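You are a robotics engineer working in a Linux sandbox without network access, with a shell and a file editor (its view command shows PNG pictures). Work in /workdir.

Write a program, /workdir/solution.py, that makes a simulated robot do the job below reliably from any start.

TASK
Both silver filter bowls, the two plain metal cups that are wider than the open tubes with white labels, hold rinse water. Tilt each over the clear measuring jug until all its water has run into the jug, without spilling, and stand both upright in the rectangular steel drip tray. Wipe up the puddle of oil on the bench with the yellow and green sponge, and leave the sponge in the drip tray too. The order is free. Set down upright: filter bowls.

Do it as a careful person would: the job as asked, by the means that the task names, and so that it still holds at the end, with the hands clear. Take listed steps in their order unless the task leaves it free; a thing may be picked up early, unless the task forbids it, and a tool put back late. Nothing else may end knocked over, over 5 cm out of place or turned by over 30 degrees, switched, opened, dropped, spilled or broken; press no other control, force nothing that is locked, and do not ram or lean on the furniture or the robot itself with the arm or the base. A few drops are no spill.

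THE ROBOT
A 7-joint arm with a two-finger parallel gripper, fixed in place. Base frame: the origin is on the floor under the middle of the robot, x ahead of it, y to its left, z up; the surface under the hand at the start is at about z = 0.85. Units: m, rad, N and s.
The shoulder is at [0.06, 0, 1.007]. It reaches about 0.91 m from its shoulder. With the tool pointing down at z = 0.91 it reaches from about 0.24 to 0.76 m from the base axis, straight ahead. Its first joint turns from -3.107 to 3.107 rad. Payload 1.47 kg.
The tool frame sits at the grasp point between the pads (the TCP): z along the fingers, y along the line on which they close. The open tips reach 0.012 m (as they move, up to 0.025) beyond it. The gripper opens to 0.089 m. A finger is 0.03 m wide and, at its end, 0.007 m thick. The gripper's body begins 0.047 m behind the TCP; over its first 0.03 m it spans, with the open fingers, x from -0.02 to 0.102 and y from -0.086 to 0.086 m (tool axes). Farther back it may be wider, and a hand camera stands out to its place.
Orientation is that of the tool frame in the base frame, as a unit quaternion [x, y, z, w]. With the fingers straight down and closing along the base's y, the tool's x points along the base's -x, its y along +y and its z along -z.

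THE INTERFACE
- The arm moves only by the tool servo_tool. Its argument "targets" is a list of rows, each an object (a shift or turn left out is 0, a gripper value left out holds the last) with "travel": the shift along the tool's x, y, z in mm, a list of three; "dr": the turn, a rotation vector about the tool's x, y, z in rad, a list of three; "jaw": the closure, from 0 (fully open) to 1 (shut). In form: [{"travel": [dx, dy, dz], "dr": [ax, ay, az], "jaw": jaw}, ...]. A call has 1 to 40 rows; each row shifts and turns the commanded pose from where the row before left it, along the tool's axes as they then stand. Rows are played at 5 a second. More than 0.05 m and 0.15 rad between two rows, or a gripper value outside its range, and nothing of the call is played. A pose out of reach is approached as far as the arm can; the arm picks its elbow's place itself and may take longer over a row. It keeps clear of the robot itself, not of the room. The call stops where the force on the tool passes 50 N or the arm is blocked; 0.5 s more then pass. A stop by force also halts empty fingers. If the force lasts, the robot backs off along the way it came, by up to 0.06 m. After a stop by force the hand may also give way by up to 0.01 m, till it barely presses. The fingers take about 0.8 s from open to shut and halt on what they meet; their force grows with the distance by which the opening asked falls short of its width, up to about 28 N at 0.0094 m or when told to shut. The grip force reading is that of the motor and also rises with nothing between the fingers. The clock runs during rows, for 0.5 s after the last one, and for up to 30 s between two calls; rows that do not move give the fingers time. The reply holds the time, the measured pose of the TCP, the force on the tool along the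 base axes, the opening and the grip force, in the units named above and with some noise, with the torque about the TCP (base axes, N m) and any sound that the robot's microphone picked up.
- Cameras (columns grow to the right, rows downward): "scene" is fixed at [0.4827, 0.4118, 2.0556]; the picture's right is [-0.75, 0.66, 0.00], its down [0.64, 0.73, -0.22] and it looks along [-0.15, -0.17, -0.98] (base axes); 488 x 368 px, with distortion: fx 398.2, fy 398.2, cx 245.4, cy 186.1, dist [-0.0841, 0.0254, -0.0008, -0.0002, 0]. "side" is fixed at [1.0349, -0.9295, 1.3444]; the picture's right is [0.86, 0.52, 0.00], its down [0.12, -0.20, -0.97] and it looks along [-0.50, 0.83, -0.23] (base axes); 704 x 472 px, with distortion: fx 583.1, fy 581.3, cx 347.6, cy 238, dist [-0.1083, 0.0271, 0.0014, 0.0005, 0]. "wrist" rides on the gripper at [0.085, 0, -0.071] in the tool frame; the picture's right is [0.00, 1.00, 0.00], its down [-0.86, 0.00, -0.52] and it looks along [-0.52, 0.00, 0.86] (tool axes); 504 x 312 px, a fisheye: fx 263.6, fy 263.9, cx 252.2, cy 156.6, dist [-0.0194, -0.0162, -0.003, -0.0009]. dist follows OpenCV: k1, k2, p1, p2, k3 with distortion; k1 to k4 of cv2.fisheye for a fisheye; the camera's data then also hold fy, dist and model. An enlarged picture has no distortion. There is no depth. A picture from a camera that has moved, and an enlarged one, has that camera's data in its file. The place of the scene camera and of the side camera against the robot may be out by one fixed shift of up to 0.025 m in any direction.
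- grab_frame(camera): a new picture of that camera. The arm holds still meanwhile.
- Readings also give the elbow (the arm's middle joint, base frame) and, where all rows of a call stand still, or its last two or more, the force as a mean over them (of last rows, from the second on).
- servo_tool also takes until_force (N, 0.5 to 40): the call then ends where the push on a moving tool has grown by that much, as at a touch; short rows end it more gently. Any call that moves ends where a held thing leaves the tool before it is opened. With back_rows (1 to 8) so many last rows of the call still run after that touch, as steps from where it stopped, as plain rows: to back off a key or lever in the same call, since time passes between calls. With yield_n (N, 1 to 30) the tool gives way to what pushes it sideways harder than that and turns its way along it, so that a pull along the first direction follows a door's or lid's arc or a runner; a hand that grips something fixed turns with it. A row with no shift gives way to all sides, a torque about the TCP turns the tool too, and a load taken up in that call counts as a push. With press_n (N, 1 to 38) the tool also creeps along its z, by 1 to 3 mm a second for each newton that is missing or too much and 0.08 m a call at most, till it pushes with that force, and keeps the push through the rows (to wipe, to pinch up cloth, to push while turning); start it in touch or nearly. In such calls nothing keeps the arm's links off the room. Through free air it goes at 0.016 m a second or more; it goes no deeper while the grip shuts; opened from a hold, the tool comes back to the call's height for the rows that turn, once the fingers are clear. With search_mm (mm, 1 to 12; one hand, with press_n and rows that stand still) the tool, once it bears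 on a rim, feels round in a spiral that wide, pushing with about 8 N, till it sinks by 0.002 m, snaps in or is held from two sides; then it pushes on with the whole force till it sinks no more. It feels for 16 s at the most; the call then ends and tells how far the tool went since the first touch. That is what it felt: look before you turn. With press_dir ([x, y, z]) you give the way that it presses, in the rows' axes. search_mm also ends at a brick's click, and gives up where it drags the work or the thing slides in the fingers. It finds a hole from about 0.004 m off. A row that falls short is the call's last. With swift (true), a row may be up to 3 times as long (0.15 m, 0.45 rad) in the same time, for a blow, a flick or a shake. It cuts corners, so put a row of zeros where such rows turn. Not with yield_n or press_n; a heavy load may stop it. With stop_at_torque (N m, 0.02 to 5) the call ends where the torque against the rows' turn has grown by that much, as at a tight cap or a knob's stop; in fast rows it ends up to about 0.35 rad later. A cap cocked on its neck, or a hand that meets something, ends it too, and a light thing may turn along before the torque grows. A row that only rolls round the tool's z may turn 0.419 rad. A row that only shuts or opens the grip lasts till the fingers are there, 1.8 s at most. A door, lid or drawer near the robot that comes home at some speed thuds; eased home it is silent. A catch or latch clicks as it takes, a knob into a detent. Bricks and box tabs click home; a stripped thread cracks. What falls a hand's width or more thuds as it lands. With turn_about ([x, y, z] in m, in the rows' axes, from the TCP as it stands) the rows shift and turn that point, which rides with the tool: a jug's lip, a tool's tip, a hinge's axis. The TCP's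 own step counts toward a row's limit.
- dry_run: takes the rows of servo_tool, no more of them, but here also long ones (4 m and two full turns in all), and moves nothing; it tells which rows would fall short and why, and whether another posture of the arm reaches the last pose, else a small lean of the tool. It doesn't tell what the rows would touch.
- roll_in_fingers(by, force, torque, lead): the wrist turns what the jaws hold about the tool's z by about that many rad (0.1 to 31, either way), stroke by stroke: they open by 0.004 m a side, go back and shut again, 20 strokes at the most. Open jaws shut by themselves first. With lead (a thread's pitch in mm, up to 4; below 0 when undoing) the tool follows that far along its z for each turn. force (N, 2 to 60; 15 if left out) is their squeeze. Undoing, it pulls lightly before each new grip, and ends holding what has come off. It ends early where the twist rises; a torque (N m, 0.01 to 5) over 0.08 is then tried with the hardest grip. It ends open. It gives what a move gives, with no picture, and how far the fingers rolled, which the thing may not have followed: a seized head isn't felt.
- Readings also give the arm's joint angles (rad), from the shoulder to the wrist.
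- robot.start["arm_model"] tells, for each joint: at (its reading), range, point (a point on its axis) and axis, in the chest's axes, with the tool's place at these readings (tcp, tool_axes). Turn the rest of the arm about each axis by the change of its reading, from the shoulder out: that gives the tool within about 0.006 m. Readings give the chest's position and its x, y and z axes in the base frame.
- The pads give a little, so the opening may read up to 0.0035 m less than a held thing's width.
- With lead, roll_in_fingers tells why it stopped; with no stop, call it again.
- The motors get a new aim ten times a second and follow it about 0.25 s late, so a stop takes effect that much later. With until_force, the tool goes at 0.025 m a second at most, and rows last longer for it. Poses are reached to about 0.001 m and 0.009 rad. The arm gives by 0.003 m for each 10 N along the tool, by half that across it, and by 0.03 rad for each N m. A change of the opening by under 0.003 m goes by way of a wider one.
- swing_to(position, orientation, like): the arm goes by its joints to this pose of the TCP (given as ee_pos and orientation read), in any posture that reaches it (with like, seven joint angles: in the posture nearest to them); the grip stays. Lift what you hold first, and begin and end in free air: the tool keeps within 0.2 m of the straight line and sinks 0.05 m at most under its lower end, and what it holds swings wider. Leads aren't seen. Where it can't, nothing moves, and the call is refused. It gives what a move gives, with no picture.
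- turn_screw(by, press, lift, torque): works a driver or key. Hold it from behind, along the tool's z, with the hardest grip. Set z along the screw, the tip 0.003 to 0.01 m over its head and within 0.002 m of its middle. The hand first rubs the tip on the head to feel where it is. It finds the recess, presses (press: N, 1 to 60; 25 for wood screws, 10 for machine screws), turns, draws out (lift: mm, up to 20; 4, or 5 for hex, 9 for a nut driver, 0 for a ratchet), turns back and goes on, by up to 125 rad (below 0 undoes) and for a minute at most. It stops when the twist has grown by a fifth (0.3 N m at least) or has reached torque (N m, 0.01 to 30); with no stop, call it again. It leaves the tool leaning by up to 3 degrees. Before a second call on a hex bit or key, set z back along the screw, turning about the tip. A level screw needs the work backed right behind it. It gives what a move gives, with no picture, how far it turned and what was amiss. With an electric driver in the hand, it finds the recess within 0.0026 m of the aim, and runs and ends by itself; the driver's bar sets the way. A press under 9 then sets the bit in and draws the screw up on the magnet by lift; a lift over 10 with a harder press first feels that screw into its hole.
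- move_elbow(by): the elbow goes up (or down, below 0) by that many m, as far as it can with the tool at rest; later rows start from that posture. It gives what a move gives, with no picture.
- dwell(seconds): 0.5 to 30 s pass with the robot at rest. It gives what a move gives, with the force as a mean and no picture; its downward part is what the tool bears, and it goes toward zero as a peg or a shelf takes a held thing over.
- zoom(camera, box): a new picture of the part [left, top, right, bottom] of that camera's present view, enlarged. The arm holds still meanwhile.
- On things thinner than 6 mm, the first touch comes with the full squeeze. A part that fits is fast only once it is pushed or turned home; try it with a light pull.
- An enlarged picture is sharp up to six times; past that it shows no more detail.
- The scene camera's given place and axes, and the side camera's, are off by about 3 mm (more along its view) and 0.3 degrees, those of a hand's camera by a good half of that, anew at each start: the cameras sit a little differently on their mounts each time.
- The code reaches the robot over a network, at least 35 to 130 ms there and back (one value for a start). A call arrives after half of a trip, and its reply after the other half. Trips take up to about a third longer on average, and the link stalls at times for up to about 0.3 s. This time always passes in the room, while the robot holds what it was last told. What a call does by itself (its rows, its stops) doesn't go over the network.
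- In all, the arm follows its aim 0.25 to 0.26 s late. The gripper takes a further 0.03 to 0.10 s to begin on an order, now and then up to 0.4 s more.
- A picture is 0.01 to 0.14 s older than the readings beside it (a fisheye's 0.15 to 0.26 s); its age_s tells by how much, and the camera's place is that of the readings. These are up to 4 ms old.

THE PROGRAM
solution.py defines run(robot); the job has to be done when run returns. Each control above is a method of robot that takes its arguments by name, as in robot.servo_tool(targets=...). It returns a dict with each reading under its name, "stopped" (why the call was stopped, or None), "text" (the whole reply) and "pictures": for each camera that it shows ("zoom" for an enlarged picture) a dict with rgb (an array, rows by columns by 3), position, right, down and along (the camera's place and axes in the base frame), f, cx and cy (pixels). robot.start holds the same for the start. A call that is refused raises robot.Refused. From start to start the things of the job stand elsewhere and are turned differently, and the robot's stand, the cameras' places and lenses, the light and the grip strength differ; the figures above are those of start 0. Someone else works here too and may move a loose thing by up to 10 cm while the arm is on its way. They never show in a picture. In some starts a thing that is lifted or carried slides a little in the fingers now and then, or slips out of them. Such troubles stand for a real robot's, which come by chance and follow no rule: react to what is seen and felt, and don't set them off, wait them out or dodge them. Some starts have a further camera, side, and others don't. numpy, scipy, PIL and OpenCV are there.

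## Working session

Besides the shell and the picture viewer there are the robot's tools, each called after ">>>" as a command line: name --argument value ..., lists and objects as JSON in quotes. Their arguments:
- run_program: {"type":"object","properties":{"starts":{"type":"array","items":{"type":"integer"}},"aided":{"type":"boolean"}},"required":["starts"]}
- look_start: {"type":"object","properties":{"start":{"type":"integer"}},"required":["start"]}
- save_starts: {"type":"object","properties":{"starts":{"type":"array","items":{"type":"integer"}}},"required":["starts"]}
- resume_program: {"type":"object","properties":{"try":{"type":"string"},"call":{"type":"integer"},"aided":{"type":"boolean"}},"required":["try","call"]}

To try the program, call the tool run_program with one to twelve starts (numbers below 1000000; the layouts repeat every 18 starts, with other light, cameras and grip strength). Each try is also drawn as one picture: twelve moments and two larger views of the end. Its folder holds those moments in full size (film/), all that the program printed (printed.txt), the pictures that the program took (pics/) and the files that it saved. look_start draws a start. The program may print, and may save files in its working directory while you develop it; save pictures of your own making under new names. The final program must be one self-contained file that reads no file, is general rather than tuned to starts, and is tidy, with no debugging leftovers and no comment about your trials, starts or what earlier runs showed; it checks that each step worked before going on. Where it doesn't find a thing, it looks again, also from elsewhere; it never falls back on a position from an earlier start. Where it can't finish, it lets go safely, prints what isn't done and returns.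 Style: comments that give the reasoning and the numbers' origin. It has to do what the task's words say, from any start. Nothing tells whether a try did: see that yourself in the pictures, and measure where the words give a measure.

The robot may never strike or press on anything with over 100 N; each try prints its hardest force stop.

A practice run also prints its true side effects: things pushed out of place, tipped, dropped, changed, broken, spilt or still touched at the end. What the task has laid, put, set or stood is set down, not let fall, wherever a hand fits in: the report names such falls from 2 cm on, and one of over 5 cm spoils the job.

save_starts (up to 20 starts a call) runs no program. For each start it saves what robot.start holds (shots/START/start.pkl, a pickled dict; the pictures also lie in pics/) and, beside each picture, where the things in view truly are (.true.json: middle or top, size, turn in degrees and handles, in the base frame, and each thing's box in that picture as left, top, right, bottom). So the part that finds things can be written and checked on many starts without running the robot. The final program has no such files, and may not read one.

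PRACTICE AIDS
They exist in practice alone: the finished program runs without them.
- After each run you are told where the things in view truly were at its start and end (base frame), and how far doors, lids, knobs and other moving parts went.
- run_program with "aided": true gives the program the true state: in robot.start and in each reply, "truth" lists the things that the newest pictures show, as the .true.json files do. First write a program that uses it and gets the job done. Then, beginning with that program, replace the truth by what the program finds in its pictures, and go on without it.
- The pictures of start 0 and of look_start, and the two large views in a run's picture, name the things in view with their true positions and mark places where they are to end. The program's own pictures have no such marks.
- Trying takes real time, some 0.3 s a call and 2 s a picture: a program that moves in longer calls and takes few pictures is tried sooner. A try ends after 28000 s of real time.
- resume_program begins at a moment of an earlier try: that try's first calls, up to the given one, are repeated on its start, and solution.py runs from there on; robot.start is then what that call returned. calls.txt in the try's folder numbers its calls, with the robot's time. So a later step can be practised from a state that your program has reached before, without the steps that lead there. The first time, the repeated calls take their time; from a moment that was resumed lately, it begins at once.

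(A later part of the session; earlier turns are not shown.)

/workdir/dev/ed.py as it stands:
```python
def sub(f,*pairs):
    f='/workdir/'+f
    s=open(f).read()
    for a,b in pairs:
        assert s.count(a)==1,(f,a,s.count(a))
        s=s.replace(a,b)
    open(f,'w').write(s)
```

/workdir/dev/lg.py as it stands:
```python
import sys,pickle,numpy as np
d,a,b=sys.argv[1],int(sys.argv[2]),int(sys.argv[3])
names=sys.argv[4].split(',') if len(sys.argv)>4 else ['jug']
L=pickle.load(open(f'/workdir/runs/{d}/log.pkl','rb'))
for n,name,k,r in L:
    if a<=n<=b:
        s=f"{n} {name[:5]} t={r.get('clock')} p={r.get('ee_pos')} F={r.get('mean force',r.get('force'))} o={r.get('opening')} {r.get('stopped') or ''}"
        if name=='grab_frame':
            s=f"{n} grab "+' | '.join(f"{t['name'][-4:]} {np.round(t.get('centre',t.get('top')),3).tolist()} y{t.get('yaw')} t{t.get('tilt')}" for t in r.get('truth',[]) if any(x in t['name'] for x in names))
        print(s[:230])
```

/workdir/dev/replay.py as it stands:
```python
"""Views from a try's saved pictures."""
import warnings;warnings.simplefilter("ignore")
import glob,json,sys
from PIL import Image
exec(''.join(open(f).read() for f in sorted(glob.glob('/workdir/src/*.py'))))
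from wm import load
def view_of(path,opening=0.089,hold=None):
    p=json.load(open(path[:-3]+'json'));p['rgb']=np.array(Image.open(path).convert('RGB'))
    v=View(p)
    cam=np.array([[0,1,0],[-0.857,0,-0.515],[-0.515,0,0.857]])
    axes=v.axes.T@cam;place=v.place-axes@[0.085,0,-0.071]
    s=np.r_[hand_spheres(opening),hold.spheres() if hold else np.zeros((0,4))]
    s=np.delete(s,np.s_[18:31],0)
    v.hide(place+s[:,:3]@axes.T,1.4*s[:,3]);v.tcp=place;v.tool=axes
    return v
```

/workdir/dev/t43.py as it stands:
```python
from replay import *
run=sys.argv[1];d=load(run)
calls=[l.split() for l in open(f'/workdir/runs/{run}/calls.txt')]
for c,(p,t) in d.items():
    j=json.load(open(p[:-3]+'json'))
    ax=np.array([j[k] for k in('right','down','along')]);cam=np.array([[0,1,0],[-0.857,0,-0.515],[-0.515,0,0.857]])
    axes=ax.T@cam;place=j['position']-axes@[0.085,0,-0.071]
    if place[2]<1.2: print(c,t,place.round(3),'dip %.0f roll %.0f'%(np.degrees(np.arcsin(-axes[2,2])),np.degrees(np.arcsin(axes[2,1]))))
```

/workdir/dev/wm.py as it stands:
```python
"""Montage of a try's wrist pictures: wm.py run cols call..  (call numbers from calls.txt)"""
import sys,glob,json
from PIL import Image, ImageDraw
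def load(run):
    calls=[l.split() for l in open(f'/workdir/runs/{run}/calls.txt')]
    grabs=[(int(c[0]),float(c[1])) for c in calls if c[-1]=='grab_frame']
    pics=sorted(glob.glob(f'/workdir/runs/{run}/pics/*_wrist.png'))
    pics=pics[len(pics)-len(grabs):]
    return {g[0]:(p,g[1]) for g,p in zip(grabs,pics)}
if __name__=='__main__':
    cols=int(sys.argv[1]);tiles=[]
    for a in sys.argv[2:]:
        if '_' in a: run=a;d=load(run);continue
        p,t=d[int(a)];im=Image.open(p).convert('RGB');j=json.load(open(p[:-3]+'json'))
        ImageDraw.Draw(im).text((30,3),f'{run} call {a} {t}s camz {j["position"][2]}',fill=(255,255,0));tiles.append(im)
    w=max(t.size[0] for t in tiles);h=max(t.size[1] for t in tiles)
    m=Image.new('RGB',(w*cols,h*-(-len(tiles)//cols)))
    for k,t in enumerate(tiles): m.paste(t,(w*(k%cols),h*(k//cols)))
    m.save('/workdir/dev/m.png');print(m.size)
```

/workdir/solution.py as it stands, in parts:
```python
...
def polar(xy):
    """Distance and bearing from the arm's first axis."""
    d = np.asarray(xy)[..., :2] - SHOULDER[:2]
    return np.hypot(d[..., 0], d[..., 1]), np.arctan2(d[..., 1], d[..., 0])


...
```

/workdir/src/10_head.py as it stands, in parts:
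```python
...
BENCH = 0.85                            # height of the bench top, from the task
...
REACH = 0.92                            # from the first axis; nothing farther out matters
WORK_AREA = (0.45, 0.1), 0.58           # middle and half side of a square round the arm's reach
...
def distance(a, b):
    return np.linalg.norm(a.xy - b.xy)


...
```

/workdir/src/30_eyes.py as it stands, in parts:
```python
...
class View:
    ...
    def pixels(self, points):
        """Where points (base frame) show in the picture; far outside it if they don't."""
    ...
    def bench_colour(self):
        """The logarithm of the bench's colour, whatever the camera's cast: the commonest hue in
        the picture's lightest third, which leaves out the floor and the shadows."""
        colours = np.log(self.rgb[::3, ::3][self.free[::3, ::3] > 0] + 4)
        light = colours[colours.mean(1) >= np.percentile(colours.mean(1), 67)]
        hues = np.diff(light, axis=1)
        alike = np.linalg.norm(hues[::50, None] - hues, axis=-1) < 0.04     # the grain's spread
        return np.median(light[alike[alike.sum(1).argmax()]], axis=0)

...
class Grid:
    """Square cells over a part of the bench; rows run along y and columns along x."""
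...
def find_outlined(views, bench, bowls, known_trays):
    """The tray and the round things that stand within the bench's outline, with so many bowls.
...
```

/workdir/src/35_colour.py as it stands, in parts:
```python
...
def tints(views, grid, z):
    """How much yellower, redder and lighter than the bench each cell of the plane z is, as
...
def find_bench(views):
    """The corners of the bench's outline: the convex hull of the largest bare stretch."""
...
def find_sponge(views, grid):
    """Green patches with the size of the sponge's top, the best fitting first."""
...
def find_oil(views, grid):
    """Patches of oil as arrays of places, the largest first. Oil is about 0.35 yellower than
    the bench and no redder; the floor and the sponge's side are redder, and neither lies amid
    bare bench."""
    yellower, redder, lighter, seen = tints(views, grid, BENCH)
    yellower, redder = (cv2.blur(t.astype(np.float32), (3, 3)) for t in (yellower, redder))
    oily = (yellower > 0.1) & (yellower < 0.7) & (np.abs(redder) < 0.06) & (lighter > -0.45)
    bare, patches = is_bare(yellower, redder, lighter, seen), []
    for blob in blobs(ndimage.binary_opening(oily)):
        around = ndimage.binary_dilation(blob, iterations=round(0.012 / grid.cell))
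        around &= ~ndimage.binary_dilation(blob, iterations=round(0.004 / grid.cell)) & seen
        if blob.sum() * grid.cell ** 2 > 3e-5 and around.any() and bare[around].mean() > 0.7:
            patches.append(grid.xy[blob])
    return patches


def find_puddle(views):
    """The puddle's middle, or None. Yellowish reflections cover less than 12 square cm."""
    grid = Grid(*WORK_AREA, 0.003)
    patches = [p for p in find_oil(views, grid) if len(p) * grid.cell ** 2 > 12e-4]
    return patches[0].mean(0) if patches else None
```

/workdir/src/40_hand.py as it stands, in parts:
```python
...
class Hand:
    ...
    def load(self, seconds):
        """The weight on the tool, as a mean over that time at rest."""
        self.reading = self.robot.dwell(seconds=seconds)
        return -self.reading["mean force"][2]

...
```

```bash
cd /workdir/dev && cat > t45.py <<'E'
from replay import *
tiles=[]
for run in ['033_start107','033_start99','019_start77']:
    d=load(run);calls=sorted(d)[:10]
    views=[view_of(d[c][0]) for c in calls]
    g=Grid(*WORK_AREA,0.003);y=tints(views,g,BENCH)[0]
    for p in find_oil(views,g)[:2]:
        ij=np.rint((p-g.xy[0,0])/g.cell).astype(int);print(run,p.mean(0).round(3),np.percentile(y[ij[:,1],ij[:,0]],[5,25,50,75,95]).round(2))
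    p=find_oil(views,g)[0].mean(0)
    for v in views:
        uv=v.pixels(np.r_[p,BENCH][None])[0].round().astype(int)
        if 0<=uv[0]<504 and 0<=uv[1]<312 and v.free[uv[1],uv[0]]: print('   ',v.rgb[uv[1],uv[0]],np.exp(v.bench_colour()).round()-4,end='')
    print()
E
OMP_NUM_THREADS=1 python t45.py
```

```text
033_start107 [0.474 0.335] [0.13 0.17 0.2  0.21 0.22]
033_start107 [0.837 0.103] [0.11 0.13 0.17 0.2  0.22]
    [155. 133.  90.] [184. 156. 135.]    [166. 142.  97.] [195. 166. 142.]    [153. 131.  90.] [179. 152. 131.]    [160. 136.  93.] [188. 160. 137.]    [158. 134.  92.] [194. 165. 141.]    [142. 121.  82.] [169. 143. 123.]    [198. 169. 138.] [162. 138. 118.]
033_start99 [0.58  0.301] [0.12 0.16 0.19 0.2  0.21]
    [125. 128. 103.] [151. 155. 155.]    [130. 134. 108.] [157. 161. 161.]    [136. 141. 113.] [162. 166. 167.]    [140. 145. 116.] [167. 171. 172.]    [146. 151. 120.] [177. 182. 183.]    [128. 131. 105.] [156. 160. 161.]    [122. 127. 103.] [144. 147. 148.]
019_start77 [0.476 0.263] [0.12 0.17 0.2  0.21 0.22]
019_start77 [0.718 0.516] [0.03 0.12 0.2  0.27 0.52]
    [144. 156. 118.] [184. 195. 186.]    [154. 166. 127.] [187. 199. 190.]    [159. 172. 140.] [175. 187. 178.]    [138. 149. 113.] [159. 170. 163.]    [152. 164. 123.] [181. 194. 186.]    [127. 137. 104.] [159. 171. 164.]
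```

```bash
cd /workdir && python - <<'E'
import sys;sys.path.insert(0,'dev')
from ed import sub
sub('src/35_colour.py',("Oil is about 0.35 yellower","Oil is about 0.2 yellower"))
E
cd dev && cat > t46.py <<'E'
from replay import *
rng=np.random.default_rng(0)
C={'base':lambda a:a,'dim':lambda a:a*0.45+rng.normal(0,2,a.shape),'bright':lambda a:a*1.4,'warm':lambda a:a*[1.2,1,0.75],'cool':lambda a:a*[0.78,1,1.2],
 'blur':lambda a:cv2.GaussianBlur(a,(0,0),1.2),'noise':lambda a:a+rng.normal(0,6,a.shape),'haze':lambda a:0.7*a+50}
for run in sys.argv[1:]:
    d=load(run);calls=sorted(d)[:10];base=None
    for name,f in C.items():
        views=[view_of(d[c][0]) for c in calls]
        for v in views: v.rgb=np.clip(f(v.rgb),0,255).round().astype(np.float32)
        try: T=find_outlined(views,find_bench(views),2,[])+find_sponge(views,Grid(*WORK_AREA,0.003))
        except Trouble as e: print(run,name,e);continue
        ps=find_oil(views,Grid(*WORK_AREA,0.003))
        if base is None: base=T;pb=ps[0].mean(0)
        e=lambda t:min([1000*distance(t,b) for b in base if b.kind==t.kind],default=999)
        print(run[4:],f'{name:6}',' '.join(f'{t.kind[:3]}{t.score:.2f}'+(f'/E{e(t):.0f}' if e(t)>5 else '') for t in T),'oil',[('%.0f'%(len(p)*9e-2))+('' if np.linalg.norm(p.mean(0)-pb)<0.01 else '!') for p in ps[:2]],flush=True)
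E
export OMP_NUM_THREADS=1; (python t46.py 033_start99 033_start104 > o1.txt &  python t46.py 033_start102 029_start95 > o2.txt; wait); cat o1.txt o2.txt
```

```text
start99 base   tra0.92 hou0.97 dis0.62 bow0.69 bow0.67 jug0.67 tub1.03 spo0.89 oil ['46']
start99 dim    tra0.86 hou0.96 dis0.55 bow0.63 bow0.63 jug0.60 tub1.01 spo0.89 oil ['45']
start99 bright tra0.91 hou0.92 dis0.63 bow0.70 bow0.69 jug0.67 tub1.04 spo0.89 oil ['46']
start99 warm   tra0.92 hou0.95 dis0.62 bow0.69 bow0.67 jug0.67 tub1.03 spo0.88 oil ['45']
start99 cool   tra0.92 hou0.96 dis0.62 bow0.69 bow0.67 jug0.67 tub1.03 spo0.89 oil ['46', '12!']
start99 blur   tra0.91 hou0.90 dis0.57 bow0.64 bow0.64 jug0.63 tub0.90 spo0.89 oil ['45']
start99 noise  tra0.84 hou0.95 dis0.50/E6 bow0.62 bow0.62 jug0.56 tub1.00 spo0.91 oil ['46']
start99 haze   tra0.91 hou0.98 dis0.60 bow0.68 bow0.66 jug0.67 tub1.01 tub0.62/E956 spo0.91 oil ['35', '17!']
start104 base   tra0.90 hou1.01 dis0.63 bow0.73 bow0.53 jug0.68 tub1.16 tub0.94 tub0.63 spo0.94 oil ['45', '1!']
start104 dim    tra0.88 hou0.99 dis0.55/E8 bow0.69 bow0.48 jug0.61 tub1.07 tub0.93 tub0.56 spo0.94 oil ['45', '1!']
start104 bright tra0.93 hou0.93 dis0.63 bow0.71 bow0.54 jug0.78 tub1.16 tub0.95 tub0.64 spo0.94 oil ['46', '1!']
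start104 warm   tra0.90 hou0.99 dis0.63 bow0.72 bow0.53 jug0.70 tub1.16 tub0.94 tub0.63 spo0.94 oil ['44', '1!']
start104 cool   tra0.90 hou1.00 dis0.63 bow0.72 bow0.53 jug0.70 tub1.16 tub0.94 tub0.63 spo0.94 oil ['120!', '45']
start104 blur   tra0.81/E8 hou0.94 dis0.58/E8 bow0.70 bow0.50 jug0.65 tub0.94 tub0.69 tub0.60 spo0.94 oil ['43', '1!']
start104 noise  tra0.87 hou0.99 dis0.52/E8 bow0.67 bow0.49 jug0.58 tub1.06 tub0.90 tub0.55 spo0.94 oil ['46', '2!']
start104 haze   tra0.91 hou1.02 dis0.60 bow0.74 bow0.53 jug0.67 tub1.12 tub0.94 tub0.60 spo0.97 oil ['34', '7!']
start102 base   tra1.03 hou1.07 dis0.73 bow0.65 bow0.63 jug0.64 tub0.96 tub0.92 tub0.53 spo0.93 oil ['44', '1!']
start102 dim    tra1.03 hou1.05 dis0.69 bow0.63 bow0.61 jug0.59 tub0.92 tub0.90 tub0.50 spo0.93 oil ['44', '1!']
start102 bright tra1.04 hou1.05 dis0.75 bow0.66 bow0.63 jug0.68 tub0.97 tub0.92 tub0.54 spo0.92 oil ['43', '3!']
start102 warm   tra1.04 hou1.07 dis0.73 bow0.65 bow0.63 jug0.64 tub0.96 tub0.92 tub0.52 spo0.93 oil ['43', '1!']
start102 cool   tra1.04 hou1.07 dis0.73 bow0.65 bow0.63 jug0.64 tub0.96 tub0.92 tub0.53 spo0.93 oil ['44', '17!']
start102 blur   tra0.97 hou0.98 dis0.71 bow0.63 bow0.60 jug0.65 tub0.79/E6 tub0.69 spo0.92 oil ['43', '3!']
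start102 noise  tra1.01 hou1.05 dis0.68 bow0.61 bow0.60 jug0.57 tub0.90 tub0.89 tub0.51 spo0.93 oil ['45', '1!']
start102 haze   tra1.03 hou1.06 dis0.72 bow0.65 bow0.63 jug0.64 tub0.94 tub0.90 tub0.56/E911 spo0.98 oil ['34', '13!']
start95 base   tra1.03 hou0.95 dis0.73 bow0.59 bow0.56 jug0.62 tub1.17 tub1.13 tub0.72 spo0.93 oil ['44', '7!']
start95 dim    tra0.99 hou0.94 dis0.69 bow0.57 bow0.53 jug0.56 tub1.12 tub1.08 tub0.66 spo0.94 oil ['46', '6!']
start95 bright tra1.04 hou0.95 dis0.73 bow0.60 bow0.58 jug0.65 tub1.17 tub1.13 tub0.72 spo0.95 oil ['50', '13!']
start95 warm   tra1.03 hou0.95 dis0.73 bow0.59 bow0.57 jug0.62 tub1.17 tub1.13 tub0.73 spo0.93 oil ['43', '5!']
start95 cool   tra1.03 hou0.95 dis0.73 bow0.59 bow0.57 jug0.62 tub1.17 tub1.13 tub0.73 spo0.95 oil ['44', '2!']
start95 blur   tra0.95/E9 hou0.91 dis0.74 bow0.54/E6 bow0.51 jug0.58 tub1.05 tub1.05 tub0.72 spo0.95 oil ['42', '6!']
start95 noise  tra0.98/E6 hou0.92 dis0.66 bow0.54 bow0.51 jug0.52 tub1.11 tub1.03 tub0.66 spo0.94 oil ['46']
start95 haze   tra1.02 hou0.95 dis0.73 bow0.59 bow0.56 jug0.61 tub1.13 tub1.11 tub0.69 spo0.95 oil ['31', '2!']
```

```bash
cd /workdir/dev && cmp ../solution.py solution_033.py && echo same && cat > t47.py <<'E'
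from replay import *
C={'cool':lambda a:a*[0.78,1,1.2],'haze':lambda a:0.7*a+50,'bright':lambda a:a*1.4}
for run,name in [('033_start104','cool'),('033_start99','cool'),('033_start102','cool'),('033_start99','haze'),('029_start95','bright')]:
    d=load(run);calls=sorted(d)[:10]
    views=[view_of(d[c][0]) for c in calls]
    for v in views: v.rgb=np.clip(C[name](v.rgb),0,255).round().astype(np.float32)
    g=Grid(*WORK_AREA,0.003);y,r,l,s=tints(views,g,BENCH)
    print(run,name,[np.diff(v.bench_colour()).round(2).tolist() for v in views])
    for p in find_oil(views,g)[:2]:
        ij=np.rint((p-g.xy[0,0])/g.cell).astype(int);k=ij[:,1],ij[:,0]
        print('   ',p.mean(0).round(3),'r%.2f'%polar(p.mean(0))[0],round(len(p)*9e-2),np.ptp(p,axis=0).round(2),np.percentile(y[k],[25,50,75]).round(2),np.median(r[k]).round(2),np.median(l[k]).round(2))
E
OMP_NUM_THREADS=1 python t47.py
```

```text
same
033_start104 cool [[0.25, 0.14000000059604645], [0.25999999046325684, 0.14000000059604645], [0.25, 0.14000000059604645], [0.25, 0.14000000059604645], [0.25999999046325684, 0.14000000059604645], [0.25999999046325684, 0.14000000059604645], [0.25, 0.14000000059604645], [0.25999999046325684, 0.14000000059604645], [0.25999999046325684, 0.12999999523162842], [0.25999999046325684, 0.11999999731779099]]
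    [ 0.702 -0.056] r0.64 120 [0.16 0.15] [0.13 0.15 0.15] 0.01 0.37
    [0.544 0.337] r0.59 45 [0.08 0.07] [0.17 0.2  0.22] -0.01 -0.15
033_start99 cool [[0.25999999046325684, 0.18000000715255737], [0.25999999046325684, 0.18000000715255737], [0.27000001072883606, 0.18000000715255737], [0.27000001072883606, 0.18000000715255737], [0.25999999046325684, 0.18000000715255737], [0.27000001072883606, 0.18000000715255737], [0.25999999046325684, 0.1899999976158142], [0.25999999046325684, 0.18000000715255737], [0.25999999046325684, 0.18000000715255737], [0.25999999046325684, 0.18000000715255737]]
    [0.58  0.301] r0.60 46 [0.08 0.07] [0.16 0.19 0.2 ] -0.01 -0.17
    [ 0.799 -0.101] r0.75 12 [0.08 0.03] [0.11 0.13 0.14] -0.01 0.36
033_start102 cool [[0.2800000011920929, 0.15000000596046448], [0.2800000011920929, 0.1599999964237213], [0.27000001072883606, 0.15000000596046448], [0.27000001072883606, 0.1599999964237213], [0.27000001072883606, 0.15000000596046448], [0.27000001072883606, 0.15000000596046448], [0.27000001072883606, 0.15000000596046448], [0.27000001072883606, 0.15000000596046448], [0.2800000011920929, 0.15000000596046448], [0.2800000011920929, 0.1599999964237213]]
    [0.547 0.335] r0.59 44 [0.08 0.07] [0.16 0.18 0.2 ] -0.01 -0.15
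    [ 0.583 -0.073] r0.53 17 [0.04 0.05] [0.13 0.16 0.17] 0.01 0.3
033_start99 haze [[0.009999999776482582, 0.0], [0.019999999552965164, 0.0], [0.019999999552965164, 0.009999999776482582], [0.019999999552965164, 0.0], [0.019999999552965164, 0.009999999776482582], [0.019999999552965164, 0.009999999776482582], [0.019999999552965164, 0.0], [0.009999999776482582, 0.009999999776482582], [0.019999999552965164, 0.0], [0.009999999776482582, 0.0]]
    [0.581 0.301] r0.60 35 [0.07 0.07] [0.12 0.13 0.13] -0.0 -0.12
    [ 0.386 -0.422] r0.53 17 [0.06 0.06] [0.1 0.1 0.1] 0.04 -0.27
029_start95 bright [[0.0, -0.019999999552965164], [0.0, 0.0], [0.0, -0.07999999821186066], [-0.009999999776482582, -0.09000000357627869], [-0.029999999329447746, -0.09000000357627869], [-0.029999999329447746, -0.07000000029802322], [-0.019999999552965164, -0.07999999821186066], [-0.029999999329447746, -0.07999999821186066], [-0.03999999910593033, -0.09000000357627869], [-0.03999999910593033, -0.09000000357627869]]
    [0.474 0.265] r0.49 50 [0.09 0.08] [0.17 0.22 0.23] 0.02 -0.11
    [0.119 0.21 ] r0.22 13 [0.04 0.05] [0.11 0.11 0.12] 0.04 -0.04
```

```bash
cd /workdir && python - <<'E'
import sys;sys.path.insert(0,'dev')
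from ed import sub
sub('src/30_eyes.py',('''        light = colours[colours.mean(1) >= np.percentile(colours.mean(1), 67)]
''','''        colours = colours[colours.max(1) < np.log(255)]     # glare has lost its hue
        light = colours[colours.mean(1) >= np.percentile(colours.mean(1), 67)]
'''))
sub('src/35_colour.py',('''Oil is about 0.2 yellower than
    the bench and no redder; the floor and the sponge's side are redder, and neither lies amid
    bare bench."""''','''Oil is about 0.2 yellower and
    0.15 darker than the bench, and no redder. Glare on steel is lighter; the floor and the
    sponge's side are redder, and neither lies amid bare bench."""'''),
('''    oily = (yellower > 0.1) & (yellower < 0.7) & (np.abs(redder) < 0.06) & (lighter > -0.45)
''','''    oily = (yellower > 0.1) & (yellower < 0.7) & (np.abs(redder) < 0.06)
    oily &= np.abs(lighter + 0.15) < 0.3
'''),
('''    patches = [p for p in find_oil(views, grid) if len(p) * grid.cell ** 2 > 12e-4]
    return patches[0].mean(0) if patches else None
''','''    middles = [p.mean(0) for p in find_oil(views, grid) if len(p) * grid.cell ** 2 > 12e-4]
    return next((xy for xy in middles if polar(xy)[0] < REACH), None)
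'''))
E
cd dev; export OMP_NUM_THREADS=1; python t47.py | grep -v "\[\["; for r in 019_start85 019_start89 019_start72 029_start97 029_start95; do echo == $r; ls ../runs/$r >/dev/null 2>&1 && python t43.py $r | awk '/dip (30|45|2[0-9]|4[0-9]) roll -?0$/' | sed 's/dip//;s/roll.*//' | tr '\n' ';' | tr -s ' '; echo; cat ../runs/$r/printed.txt | cut -c1-150; done
```

```text
    [0.544 0.337] r0.59 44 [0.08 0.07] [0.16 0.2  0.21] -0.01 -0.15
    [1.019 0.083] r0.96 1 [0.01 0.01] [0.13 0.17 0.19] 0.04 -0.31
    [0.58  0.301] r0.60 46 [0.08 0.07] [0.16 0.19 0.21] -0.01 -0.17
    [0.547 0.335] r0.59 44 [0.08 0.07] [0.16 0.18 0.2 ] -0.01 -0.14
    [0.991 0.114] r0.94 4 [0.02 0.03] [0.12 0.15 0.18] 0.01 -0.31
    [0.581 0.301] r0.60 35 [0.07 0.07] [0.12 0.13 0.13] -0.0 -0.12
    [ 0.386 -0.422] r0.53 17 [0.06 0.06] [0.1 0.1 0.1] 0.04 -0.27
    [0.475 0.265] r0.49 44 [0.08 0.07] [0.15 0.18 0.19] -0.0 -0.02
== 019_start85

== 019_start89

== 019_start72
157 254.4 [0.104 0.362 1.04 ] 30 ;160 260.4 [0.101 0.358 0.939] 30 ;163 263.0 [0.086 0.365 0.941] 30 ;167 267.2 [0.083 0.365 0.978] 30 ;170 270.4 [0.084 0.364 1.018] 30 ;173 274.5 [0.084 0.366 1.123] 30 ;176 281.1 [0.266 0.206 1.123] 30 ;193 319.4 [ 0.62 -0.033 1.125] 30 ;196 328.5 [ 0.663 -0.034 0.992] 30 ;253 401.4 [0.263 0.397 1.038] 30 ;256 407.2 [0.261 0.4 0.937] 30 ;259 409.8 [0.276 0.409 0.937] 30 ;263 414.5 [0.276 0.409 0.977] 30 ;265 416.5 [0.276 0.409 0.977] 30 ;267 418.5 [0.276 0.409 0.977] 30 ;322 487.8 [0.314 0.407 1.039] 30 ;325 493.6 [0.313 0.405 0.94 ] 30 ;328 496.2 [0.295 0.41 0.939] 30 ;332 500.5 [0.297 0.41 0.978] 30 ;335 503.7 [0.297 0.41 1.017] 30 ;338 508.5 [0.262 0.35 1.123] 30 ;341 515.7 [0.268 0.209 1.121] 30 ;367 562.3 [ 0.549 -0.152 1.125] 30 ;370 570.8 [ 0.549 -0.152 0.98 ] 30 ;
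Trouble: the bowl has slid down in the fingers
The job is done.
== 029_start97
187 273.3 [0.382 0.151 1.04 ] 30 ;190 279.1 [0.388 0.145 0.939] 30 ;193 281.5 [0.381 0.13 0.939] 30 ;198 287.4 [0.382 0.13 1.06 ] 30 ;296 417.8 [0.291 0.256 1.037] 30 ;299 423.7 [0.288 0.25 0.938] 30 ;302 426.1 [0.275 0.261 0.938] 30 ;306 431.7 [0.275 0.261 1.123] 30 ;311 440.4 [0.545 0.054 1.12 ] 30 ;324 471.6 [ 0.579 -0.208 1.125] 30 ;327 487.4 [ 0.777 -0.288 0.98 ] 30 ;
Trouble: a move was stopped: stopped in row 10: the held thing left the tool; the commanded pose is now the measured one
Trouble: the bowl has left the hand
Not done: both bowls emptied and standing in the tray.
== 029_start95
179 272.5 [0.285 0.212 1.04 ] 30 ;182 278.3 [0.277 0.215 0.939] 30 ;185 280.8 [0.26 0.217 0.939] 30 ;189 286.4 [0.259 0.219 1.126] 30 ;192 292.4 [0.345 0.004 1.127] 30 ;205 325.1 [ 0.569 -0.226 1.128] 30 ;208 341.3 [ 0.771 -0.318 0.983] 30 ;262 415.4 [0.168 0.314 1.039] 30 ;265 421.1 [0.161 0.31 0.938] 30 ;268 423.7 [0.145 0.305 0.939] 30 ;272 429.3 [0.144 0.307 1.125] 30 ;274 431.2 [0.144 0.307 1.125] 30 ;276 433.0 [0.144 0.307 1.125] 30 ;333 511.6 [0.16 0.298 1.039] 30 ;336 517.4 [0.161 0.29 0.938] 30 ;339 520.0 [0.143 0.3 0.938] 30 ;343 525.6 [0.145 0.304 1.127] 30 ;346 533.0 [0.378 0.09 1.123] 30 ;374 579.6 [ 0.543 -0.176 1.124] 30 ;377 590.2 [ 0.611 -0.203 0.984] 30 ;
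Trouble: the bowl has slid down in the fingers
The job is done.cat: ../runs/019_start85/printed.txt: No such file or directory
cat: ../runs/019_start89/printed.txt: No such file or directory
```

```bash
cd /workdir/dev; export OMP_NUM_THREADS=1; for r in 020_start85 020_start89; do echo == $r; python t43.py $r | awk '/dip (30|45|2[0-9]|4[0-9]) roll -?0$/ {gsub(/[\[\]]/,""); printf "%s:%s:%s ",$1,$2,$5}'; echo; cat ../runs/$r/printed.txt | cut -c1-150; done; python lg.py 015_start46 69 72 bowl; python lg.py 028_start72 257 262 bowl;  python lg.py 017_start58 266 270 bowl; python lg.py 018_start66 225 229 bowl
```

```text
== 020_start85
72:94.7:1.04 75:100.5:0.941 78:103.1:0.94 82:107.2:0.98 85:110.7:1.02 88:115.6:1.124 94:126.0:1.124 115:165.7:1.126 118:181.3:0.987 272:425.7:1.036 275:431.4:0.94 278:433.9:0.94 282:438.0:0.979 285:442.2:1.02 
Trouble: a move was stopped: stopped in row 3: the held thing left the tool; the commanded pose is now the measured one
Trouble: the bowl has left the hand
Not done: both bowls emptied and standing in the tray.
== 020_start89
189:272.9:1.038 192:278.6:0.939 195:281.1:0.938 199:285.1:0.98 201:287.3:0.98 203:289.2:0.98 257:357.4:1.038 260:363.1:0.939 263:365.6:0.938 267:369.6:0.978 270:372.8:1.018 273:376.9:1.124 276:381.6:1.123 294:417.9:1.125 297:431.2:0.988 350:499.5:1.038 353:505.2:0.938 356:507.6:0.937 360:511.7:0.977 363:515.2:1.018 
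Trouble: the bowl has slid down in the fingers
Trouble: the bowl has left the hand
Not done: both bowls emptied and standing in the tray.
69 grab bowl [0.434, 0.095, 0.91] y-63.0 t0 | bowl [0.414, 0.28, 0.91] y-5.0 t0
70 servo t=80.6 p=[0.407, 0.2866, 0.9394] F=[-0.25, -0.29, 0.23] o=0.0724 
71 servo t=83.8 p=[0.4059, 0.2851, 1.1256] F=[0.2, 0.4, -4.4] o=0.0719 
72 dwell t=84.9 p=[0.406, 0.2853, 1.1254] F=[-0.32, -0.14, -3.89] o=0.0719 
257 grab bowl [0.285, 0.412, 0.91] y42.0 t0 | bowl [0.677, -0.039, 0.914] y177.0 t0
258 servo t=415.3 p=[0.2773, 0.4071, 0.9391] F=[-0.45, 0.07, -0.11] o=0.0729 
259 servo t=418.5 p=[0.2801, 0.4041, 1.1258] F=[0.4, 0.1, -3.4] o=0.0734 
260 dwell t=419.6 p=[0.28, 0.4042, 1.1255] F=[-0.07, -0.11, -3.79] o=0.0734 
261 grab bowl [0.288, 0.409, 1.064] y40.0 t0 | bowl [0.677, -0.039, 0.914] y177.0 t0
262 dwell t=421.4 p=[0.28, 0.4042, 1.1255] F=[-0.1, 0.13, -3.5] o=0.0734 
266 grab bowl [0.744, -0.34, 0.914] y-45.0 t0 | bowl [0.182, 0.42, 0.91] y47.0 t0
267 servo t=407.2 p=[0.1884, 0.4202, 0.9399] F=[0.03, 0.11, 0.17] o=0.0731 
268 servo t=409.1 p=[0.1906, 0.4187, 0.9888] F=[-0.7, 0.2, -2.9] o=0.0736 
269 dwell t=410.1 p=[0.1902, 0.4187, 0.9891] F=[0.17, 0.38, -3.62] o=0.0736 
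270 grab bowl [0.744, -0.34, 0.914] y-45.0 t0 | bowl [0.187, 0.421, 0.91] y44.0 t0
225 grab bowl [0.274, 0.313, 0.91] y4.0 t0 | bowl [0.387, 0.113, 0.91] y50.0 t0
226 servo t=341.2 p=[0.3787, 0.1142, 0.9406] F=[0.08, 0.51, 0.19] o=0.0716 
227 servo t=343.3 p=[0.3777, 0.1145, 0.9911] F=[0.7, -0.6, 2.6] o=0.0701 
228 dwell t=344.3 p=[0.3777, 0.1145, 0.9911] F=[1.08, -0.58, 2.4] o=0.0701 
229 grab bowl [0.274, 0.313, 0.91] y4.0 t0 | bowl [0.393, 0.107, 0.91] y42.0 t1
```

```bash
cd /workdir && python dev/build.py dev/aided.py
```

```text
unused: []
1509 lines
```

>>> run_program --starts '[107,5098,5104,5006,5156,5134]' --aided true

```text
start 107: the program ran to its end; ended at 533 s after 341 calls; force stops 0; side effects: none; picture: runs/043_start107/film.png
truly, at the start (base frame, m): filter bowl middle [0.303, 0.142, 0.91], turned 149.0 degrees; measuring jug middle [0.456, 0.06, 0.922], turned -49.0 degrees; drip tray top [0.674, -0.103, 0.854], turned 134.0 degrees; filter bowl middle [0.159, 0.424, 0.91], turned 152.0 degrees; sponge middle [0.403, 0.431, 0.866]
truly, at the end (base frame, m): filter bowl middle [0.742, -0.152, 0.914], turned 156.0 degrees; measuring jug middle [0.456, 0.06, 0.922], turned -49.0 degrees; drip tray top [0.674, -0.103, 0.854], turned 134.0 degrees; filter bowl middle [0.577, -0.078, 0.914], turned 30.0 degrees; sponge middle [0.664, -0.11, 0.87]; drip tray middle [0.674, -0.103, 0.875], turned 134.0 degrees
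truly, parts that move: tare key slides from 0 (shut) to 2 (open) mm: -0 at the start, -0 to -0 on the way, -0 at the end; ultrasonic bath power button slides from 0 (shut) to 2 (open) mm: -0 at the start, -0 to -0 on the way, -0 at the end; ultrasonic bath timer knob turns from 0 (shut) to 270 (open) degrees: 0 at the start, 0 to 0 on the way, 0 at the end; sander trigger turns from 0 (shut) to 6 (open) degrees: -0 at the start, -0 to -0 on the way, -0 at the end
done

start 5098: the program ran to its end; ended at 585 s after 356 calls; force stops 0; side effects: none; picture: runs/043_start5098/film.png
truly, at the start (base frame, m): filter bowl middle [0.303, 0.116, 0.91], turned -51.0 degrees; measuring jug middle [0.559, 0.006, 0.922], turned 17.0 degrees; drip tray top [0.719, -0.245, 0.854], turned -43.0 degrees; filter bowl middle [0.182, 0.42, 0.91], turned 47.0 degrees; sponge middle [0.525, 0.461, 0.866]
truly, at the end (base frame, m): filter bowl middle [0.752, -0.332, 0.914], turned -42.0 degrees; measuring jug middle [0.559, 0.006, 0.922], turned 17.0 degrees; drip tray top [0.719, -0.245, 0.854], turned -43.0 degrees; filter bowl middle [0.688, -0.15, 0.914], turned -116.0 degrees; sponge middle [0.691, -0.233, 0.87]; drip tray middle [0.719, -0.245, 0.875], turned -43.0 degrees
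truly, parts that move: tare key slides from 0 (shut) to 2 (open) mm: -0 at the start, -0 to -0 on the way, -0 at the end; ultrasonic bath timer knob turns from 0 (shut) to 270 (open) degrees: 0 at the start, 0 to 0 on the way, 0 at the end; ultrasonic bath power button slides from 0 (shut) to 2 (open) mm: -0 at the start, -0 to -0 on the way, -0 at the end
done

start 5104: the program ran to its end; ended at 553 s after 360 calls; force stops 0; side effects: none; picture: runs/043_start5104/film.png
truly, at the start (base frame, m): filter bowl middle [0.434, 0.095, 0.91], turned -63.0 degrees; measuring jug middle [0.576, 0.067, 0.922], turned 45.0 degrees; drip tray top [0.735, -0.113, 0.854], turned -45.0 degrees; filter bowl middle [0.414, 0.28, 0.91], turned -5.0 degrees; sponge middle [0.566, 0.434, 0.866]
truly, at the end (base frame, m): filter bowl middle [0.634, -0.089, 0.914], turned 35.0 degrees; measuring jug middle [0.576, 0.067, 0.922], turned 45.0 degrees; drip tray top [0.735, -0.113, 0.854], turned -45.0 degrees; filter bowl middle [0.764, -0.206, 0.914], turned -119.0 degrees; sponge middle [0.762, -0.085, 0.87]; drip tray middle [0.735, -0.113, 0.875], turned -45.0 degrees
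truly, parts that move: tare key slides from 0 (shut) to 2 (open) mm: -0 at the start, -0 to -0 on the way, -0 at the end; ultrasonic bath timer knob turns from 0 (shut) to 270 (open) degrees: 0 at the start, 0 to 0 on the way, 0 at the end; ultrasonic bath power button slides from 0 (shut) to 2 (open) mm: -0 at the start, -0 to -0 on the way, -0 at the end
done

start 5006: the program ran to its end; ended at 593 s after 376 calls; force stops 0; side effects: none; picture: runs/043_start5006/film.png
truly, at the start (base frame, m): filter bowl middle [0.438, 0.179, 0.91], turned 115.0 degrees; measuring jug middle [0.505, 0.067, 0.922], turned 45.0 degrees; drip tray top [0.668, -0.141, 0.854], turned -67.0 degrees; filter bowl middle [0.325, 0.246, 0.91], turned 161.0 degrees; sponge middle [0.318, 0.419, 0.866]
truly, at the end (base frame, m): filter bowl middle [0.663, -0.237, 0.914], turned 164.0 degrees; measuring jug middle [0.505, 0.067, 0.922], turned 45.0 degrees; drip tray top [0.668, -0.141, 0.854], turned -67.0 degrees; filter bowl middle [0.596, -0.081, 0.914], turned -87.0 degrees; sponge middle [0.71, -0.129, 0.87]; drip tray middle [0.668, -0.141, 0.875], turned -67.0 degrees
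truly, parts that move: tare key slides from 0 (shut) to 2 (open) mm: -0 at the start, -0 to -0 on the way, -0 at the end; ultrasonic bath timer knob turns from 0 (shut) to 270 (open) degrees: 0 at the start, 0 to 0 on the way, 0 at the end; ultrasonic bath power button slides from 0 (shut) to 2 (open) mm: -0 at the start, -0 to -0 on the way, -0 at the end
done

start 5156: the program ran to its end; ended at 540 s after 352 calls; force stops 0; side effects: none; picture: runs/043_start5156/film.png
truly, at the start (base frame, m): filter bowl middle [0.382, 0.154, 0.91], turned -77.0 degrees; measuring jug middle [0.505, 0.067, 0.922], turned 45.0 degrees; drip tray top [0.666, -0.147, 0.854], turned 141.0 degrees; filter bowl middle [0.259, 0.224, 0.91], turned 59.0 degrees; sponge middle [0.532, 0.475, 0.866]
truly, at the end (base frame, m): filter bowl middle [0.569, -0.125, 0.914], turned -132.0 degrees; measuring jug middle [0.505, 0.067, 0.922], turned 45.0 degrees; drip tray top [0.666, -0.147, 0.854], turned 141.0 degrees; filter bowl middle [0.704, -0.23, 0.914], turned 49.0 degrees; sponge middle [0.672, -0.129, 0.87]; drip tray middle [0.666, -0.147, 0.875], turned 141.0 degrees
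truly, parts that move: tare key slides from 0 (shut) to 2 (open) mm: -0 at the start, -0 to -0 on the way, -0 at the end; ultrasonic bath power button slides from 0 (shut) to 2 (open) mm: -0 at the start, -0 to -0 on the way, -0 at the end; ultrasonic bath timer knob turns from 0 (shut) to 270 (open) degrees: 0 at the start, 0 to 0 on the way, 0 at the end
done

start 5134: the program ran to its end; ended at 572 s after 359 calls; force stops 0; side effects: none; picture: runs/043_start5134/film.png
truly, at the start (base frame, m): filter bowl middle [0.303, 0.116, 0.91], turned -51.0 degrees; measuring jug middle [0.559, 0.007, 0.922], turned 17.0 degrees; drip tray top [0.719, -0.245, 0.854], turned -43.0 degrees; filter bowl middle [0.182, 0.42, 0.91], turned 47.0 degrees; sponge middle [0.524, 0.461, 0.866]
truly, at the end (base frame, m): filter bowl middle [0.745, -0.332, 0.914], turned -43.0 degrees; measuring jug middle [0.559, 0.007, 0.922], turned 17.0 degrees; drip tray top [0.719, -0.245, 0.854], turned -43.0 degrees; filter bowl middle [0.684, -0.152, 0.914], turned -115.0 degrees; sponge middle [0.688, -0.235, 0.87]; drip tray middle [0.719, -0.245, 0.875], turned -43.0 degrees
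truly, parts that move: tare key slides from 0 (shut) to 2 (open) mm: -0 at the start, -0 to -0 on the way, -0 at the end; ultrasonic bath power button slides from 0 (shut) to 2 (open) mm: -0 at the start, -0 to -0 on the way, -0 at the end; ultrasonic bath timer knob turns from 0 (shut) to 270 (open) degrees: 0 at the start, 0 to 0 on the way, 0 at the end
done
```

```bash
cd /workdir && python dev/build.py; for d in $(ls -dt runs/* | head -6); do echo == $d; grep -E "^survey|Trouble|END|^#" $d/out.txt | cut -c1-135; grep -E "confirm" $d/out.txt | awk '{printf "%s %s %s; ",$3,$4,$6}'; echo; grep -o "fit[0-9.]*" $d/out.txt | tr -d 'fit' | sort -n | head -3 | tr '\n' ' '; echo; done
```

```text
unused: []
1434 lines
== runs/043_start5006
survey 60 13 tra1.06/e4/a0 hou0.85/e5 dis0.65/e7 bow0.60/e4 bow0.60/e4 jug0.57/e3/a3 spo0.94/e2/a-1 tubes 3 oil 1148
survey 159 10 tra0.92/e4/a0 hou0.86/e5 dis0.64/e8 bow0.75/e4 bow0.65/e4 jug0.56/e3/a3 spo0.95/e3/a-1 tubes 3 oil 1154
survey 267 10 tra0.89/e4/a0 hou0.84/e5 dis0.66/e7 bow0.74/e4 bow0.62/e2 jug0.56/e3/a3 spo0.97/e7/a-1 tubes 3 oil 0
survey 376 10 tra0.84/e4/a0 hou0.84/e3 dis0.67/e7 bow0.68/e4 bow0.60/e5 jug0.52/e3/a3 spo0.98/e6/a-0 tubes 3 oil 0
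END [] 593.2
bowl 0.79 11/e7; bowl 1.08 6/e1; bowl 1.09 1/e1; jug 0.99 2/e3/a3; sponge 0.92 2/e1/a-1; bowl 0.80 0/e2; bowl 1.05 2/e1; bowl 1.10 0/e1; jug 0.69 6/e7/a3; 
0.77 0.93 1.00 
== runs/043_start5098
survey 65 13 tra0.92/e3/a0 hou0.86/e4 dis0.65/e9 bow0.66/e4 bow0.61/e6 jug0.69/e4/a-1 spo0.92/e3/a1 tubes 3 oil 1149
survey 185 10 tra0.97/e5/a0 hou0.86/e3 dis0.68/e7 bow0.69/e4 bow0.57/e1 jug0.70/e4/a-1 spo0.94/e2/a0 tubes 3 oil 0
survey 274 10 tra0.87/e3/a0 hou0.88/e4 dis0.66/e9 bow0.77/e3 bow0.68/e4 jug0.67/e2/a-1 spo0.85/e2/a0 tubes 3 oil 0
survey 356 10 tra0.85/e5/a0 hou0.87/e4 dis0.66/e7 bow0.72/e3 bow0.69/e4 jug0.66/e2/a-1 spo0.82/e21/a63 tubes 3 oil 0
END [] 584.8
sponge 0.92 3/e1/a-0; bowl 1.00 2/e2; bowl 1.03 1/e1; bowl 1.05 1/e1; jug 0.92 3/e2/a-1; bowl 0.87 6/e2; bowl 0.96 2/e0; bowl 1.04 0/e0; jug 1.02 0/e2/a-1; 
0.78 0.94 0.95 
== runs/043_start5134
survey 61 13 tra0.91/e3/a0 hou0.80/e1 dis0.64/e7 bow0.64/e3 bow0.60/e6 jug0.65/e6/a-1 spo0.94/e2/a-0 tubes 3 oil 1114
survey 181 10 tra0.89/e3/a0 hou0.80/e1 dis0.64/e7 bow0.64/e3 bow0.59/e3 jug0.64/e6/a-1 spo0.95/e2/a-1 tubes 3 oil 0
survey 274 10 tra0.78/e1/a0 hou0.81/e1 dis0.69/e9 bow0.70/e3 bow0.65/e4 jug0.67/e2/a-1 spo0.91/e2/a0 tubes 3 oil 0
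survey 359 10 tra0.80/e3/a0 hou0.80/e1 dis0.68/e9 bow0.62/e3 bow0.59/e3 jug0.60/e4/a-1 spo0.69/e13/a88 tubes 3 oil 0
END [] 572.0
sponge 0.94 2/e2/a1; bowl 0.99 4/e4; bowl 1.03 2/e3; bowl 1.01 1/e3; jug 0.92 6/e2/a-1; bowl 0.80 6/e3; bowl 0.94 1/e2; bowl 0.98 1/e2; jug 0.93 0/e2/a-1; 
0.85 0.94 1.06 
== runs/043_start5156
survey 62 13 tra0.98/e7/a-1 hou0.83/e4 dis0.62/e6 bow0.63/e3 bow0.52/e2 jug0.56/e7/a0 spo0.85/e6/a-5 tubes 3 oil 1102
survey 156 10 tra0.97/e7/a-1 hou0.83/e4 dis0.64/e4 bow0.64/e6 bow0.55/e2 jug0.53/e5/a0 spo0.99/e3/a-0 tubes 3 oil 0
survey 264 10 tra0.90/e7/a-1 hou0.85/e4 dis0.64/e6 bow0.69/e4 bow0.63/e6 jug0.51/e5/a0 spo0.93/e1/a-1 tubes 3 oil 0
survey 352 10 tra0.77/e5/a0 hou0.82/e4 dis0.63/e6 bow0.65/e4 bow0.63/e5 jug0.50/e7/a0 spo0.93/e1/a-1 tubes 3 oil 0
END [] 540.1
sponge 0.93 5/e2/a-0; bowl 0.83 3/e3; bowl 0.99 2/e3; bowl 1.01 1/e3; jug 0.87 4/e4/a0; bowl 0.78 8/e6; bowl 1.04 3/e3; bowl 1.08 0/e3; jug 0.78 2/e3/a0; 
0.91 1.00 1.02 
== runs/043_start5104
survey 63 13 tra0.95/e3/a-0 hou1.08/e1 dis0.63/e4 bow0.68/e4 bow0.65/e5 jug0.62/e2/a-3 spo0.91/e3/a2 tubes 1 oil 1155
survey 150 10 tra0.88/e3/a-0 hou1.07/e1 dis0.65/e4 bow0.72/e3 bow0.64/e5 jug0.65/e2/a-3 spo0.92/e2/a-1 tubes 1 oil 1167
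survey 253 10 tra0.86/e1/a-0 hou1.07/e1 dis0.64/e4 bow0.71/e0 bow0.64/e5 jug0.66/e2/a-3 spo0.92/e3/a-4 tubes 1 oil 0
survey 360 10 tra0.75/e1/a-0 hou1.06/e1 dis0.61/e4 bow0.70/e1 bow0.69/e3 jug0.61/e2/a-3 spo0.96/e2/a-0 tubes 1 oil 0
END [] 553.1
bowl 0.83 4/e0; bowl 1.11 1/e1; bowl 0.91 0/e1; jug 0.86 3/e4/a-3; sponge 0.92 1/e2/a0; bowl 0.86 4/e1; bowl 1.12 1/e1; bowl 1.05 0/e1; jug 0.73 6/e5/a-3; 
0.84 0.93 0.93 
== runs/043_start107
survey 62 13 tra1.04/e2/a0 hou0.85/e2 dis0.70/e7 bow0.71/e3 bow0.56/e3 jug0.70/e5/a2 spo0.94/e1/a2 tubes 3 oil 1204
survey 162 10 tra1.03/e2/a0 hou0.82/e2 dis0.65/e2 bow0.70/e3 bow0.58/e3 jug0.69/e5/a2 spo0.97/e1/a-0 tubes 3 oil 0
survey 253 10 tra0.95/e2/a0 hou0.79/e2 dis0.69/e7 bow0.73/e3 bow0.72/e2 jug0.64/e3/a2 spo0.97/e1/a-0 tubes 3 oil 0
survey 341 10 tra0.80/e2/a0 hou0.84/e2 dis0.68/e6 bow0.75/e2 bow0.69/e4 jug0.58/e3/a2 spo0.97/e1/a-0 tubes 3 oil 0
END [] 532.7
sponge 0.94 1/e1/a0; bowl 0.85 3/e2; bowl 1.02 1/e2; bowl 1.13 0/e2; jug 0.98 4/e1/a2; bowl 0.85 2/e1; bowl 1.13 2/e1; bowl 1.12 0/e1; jug 0.94 3/e5/a2; 
0.87 0.94 0.96 
```

```bash
cd /workdir && cp solution.py dev/solution_044.py && tail -8 solution.py
```

```text
def run(robot):
    job = Job(robot)
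    job.work()
    job.let_go()
    undone = job.undone()
    print("Not done: " + "; ".join(undone) + "." if undone else "The job is done.")
```

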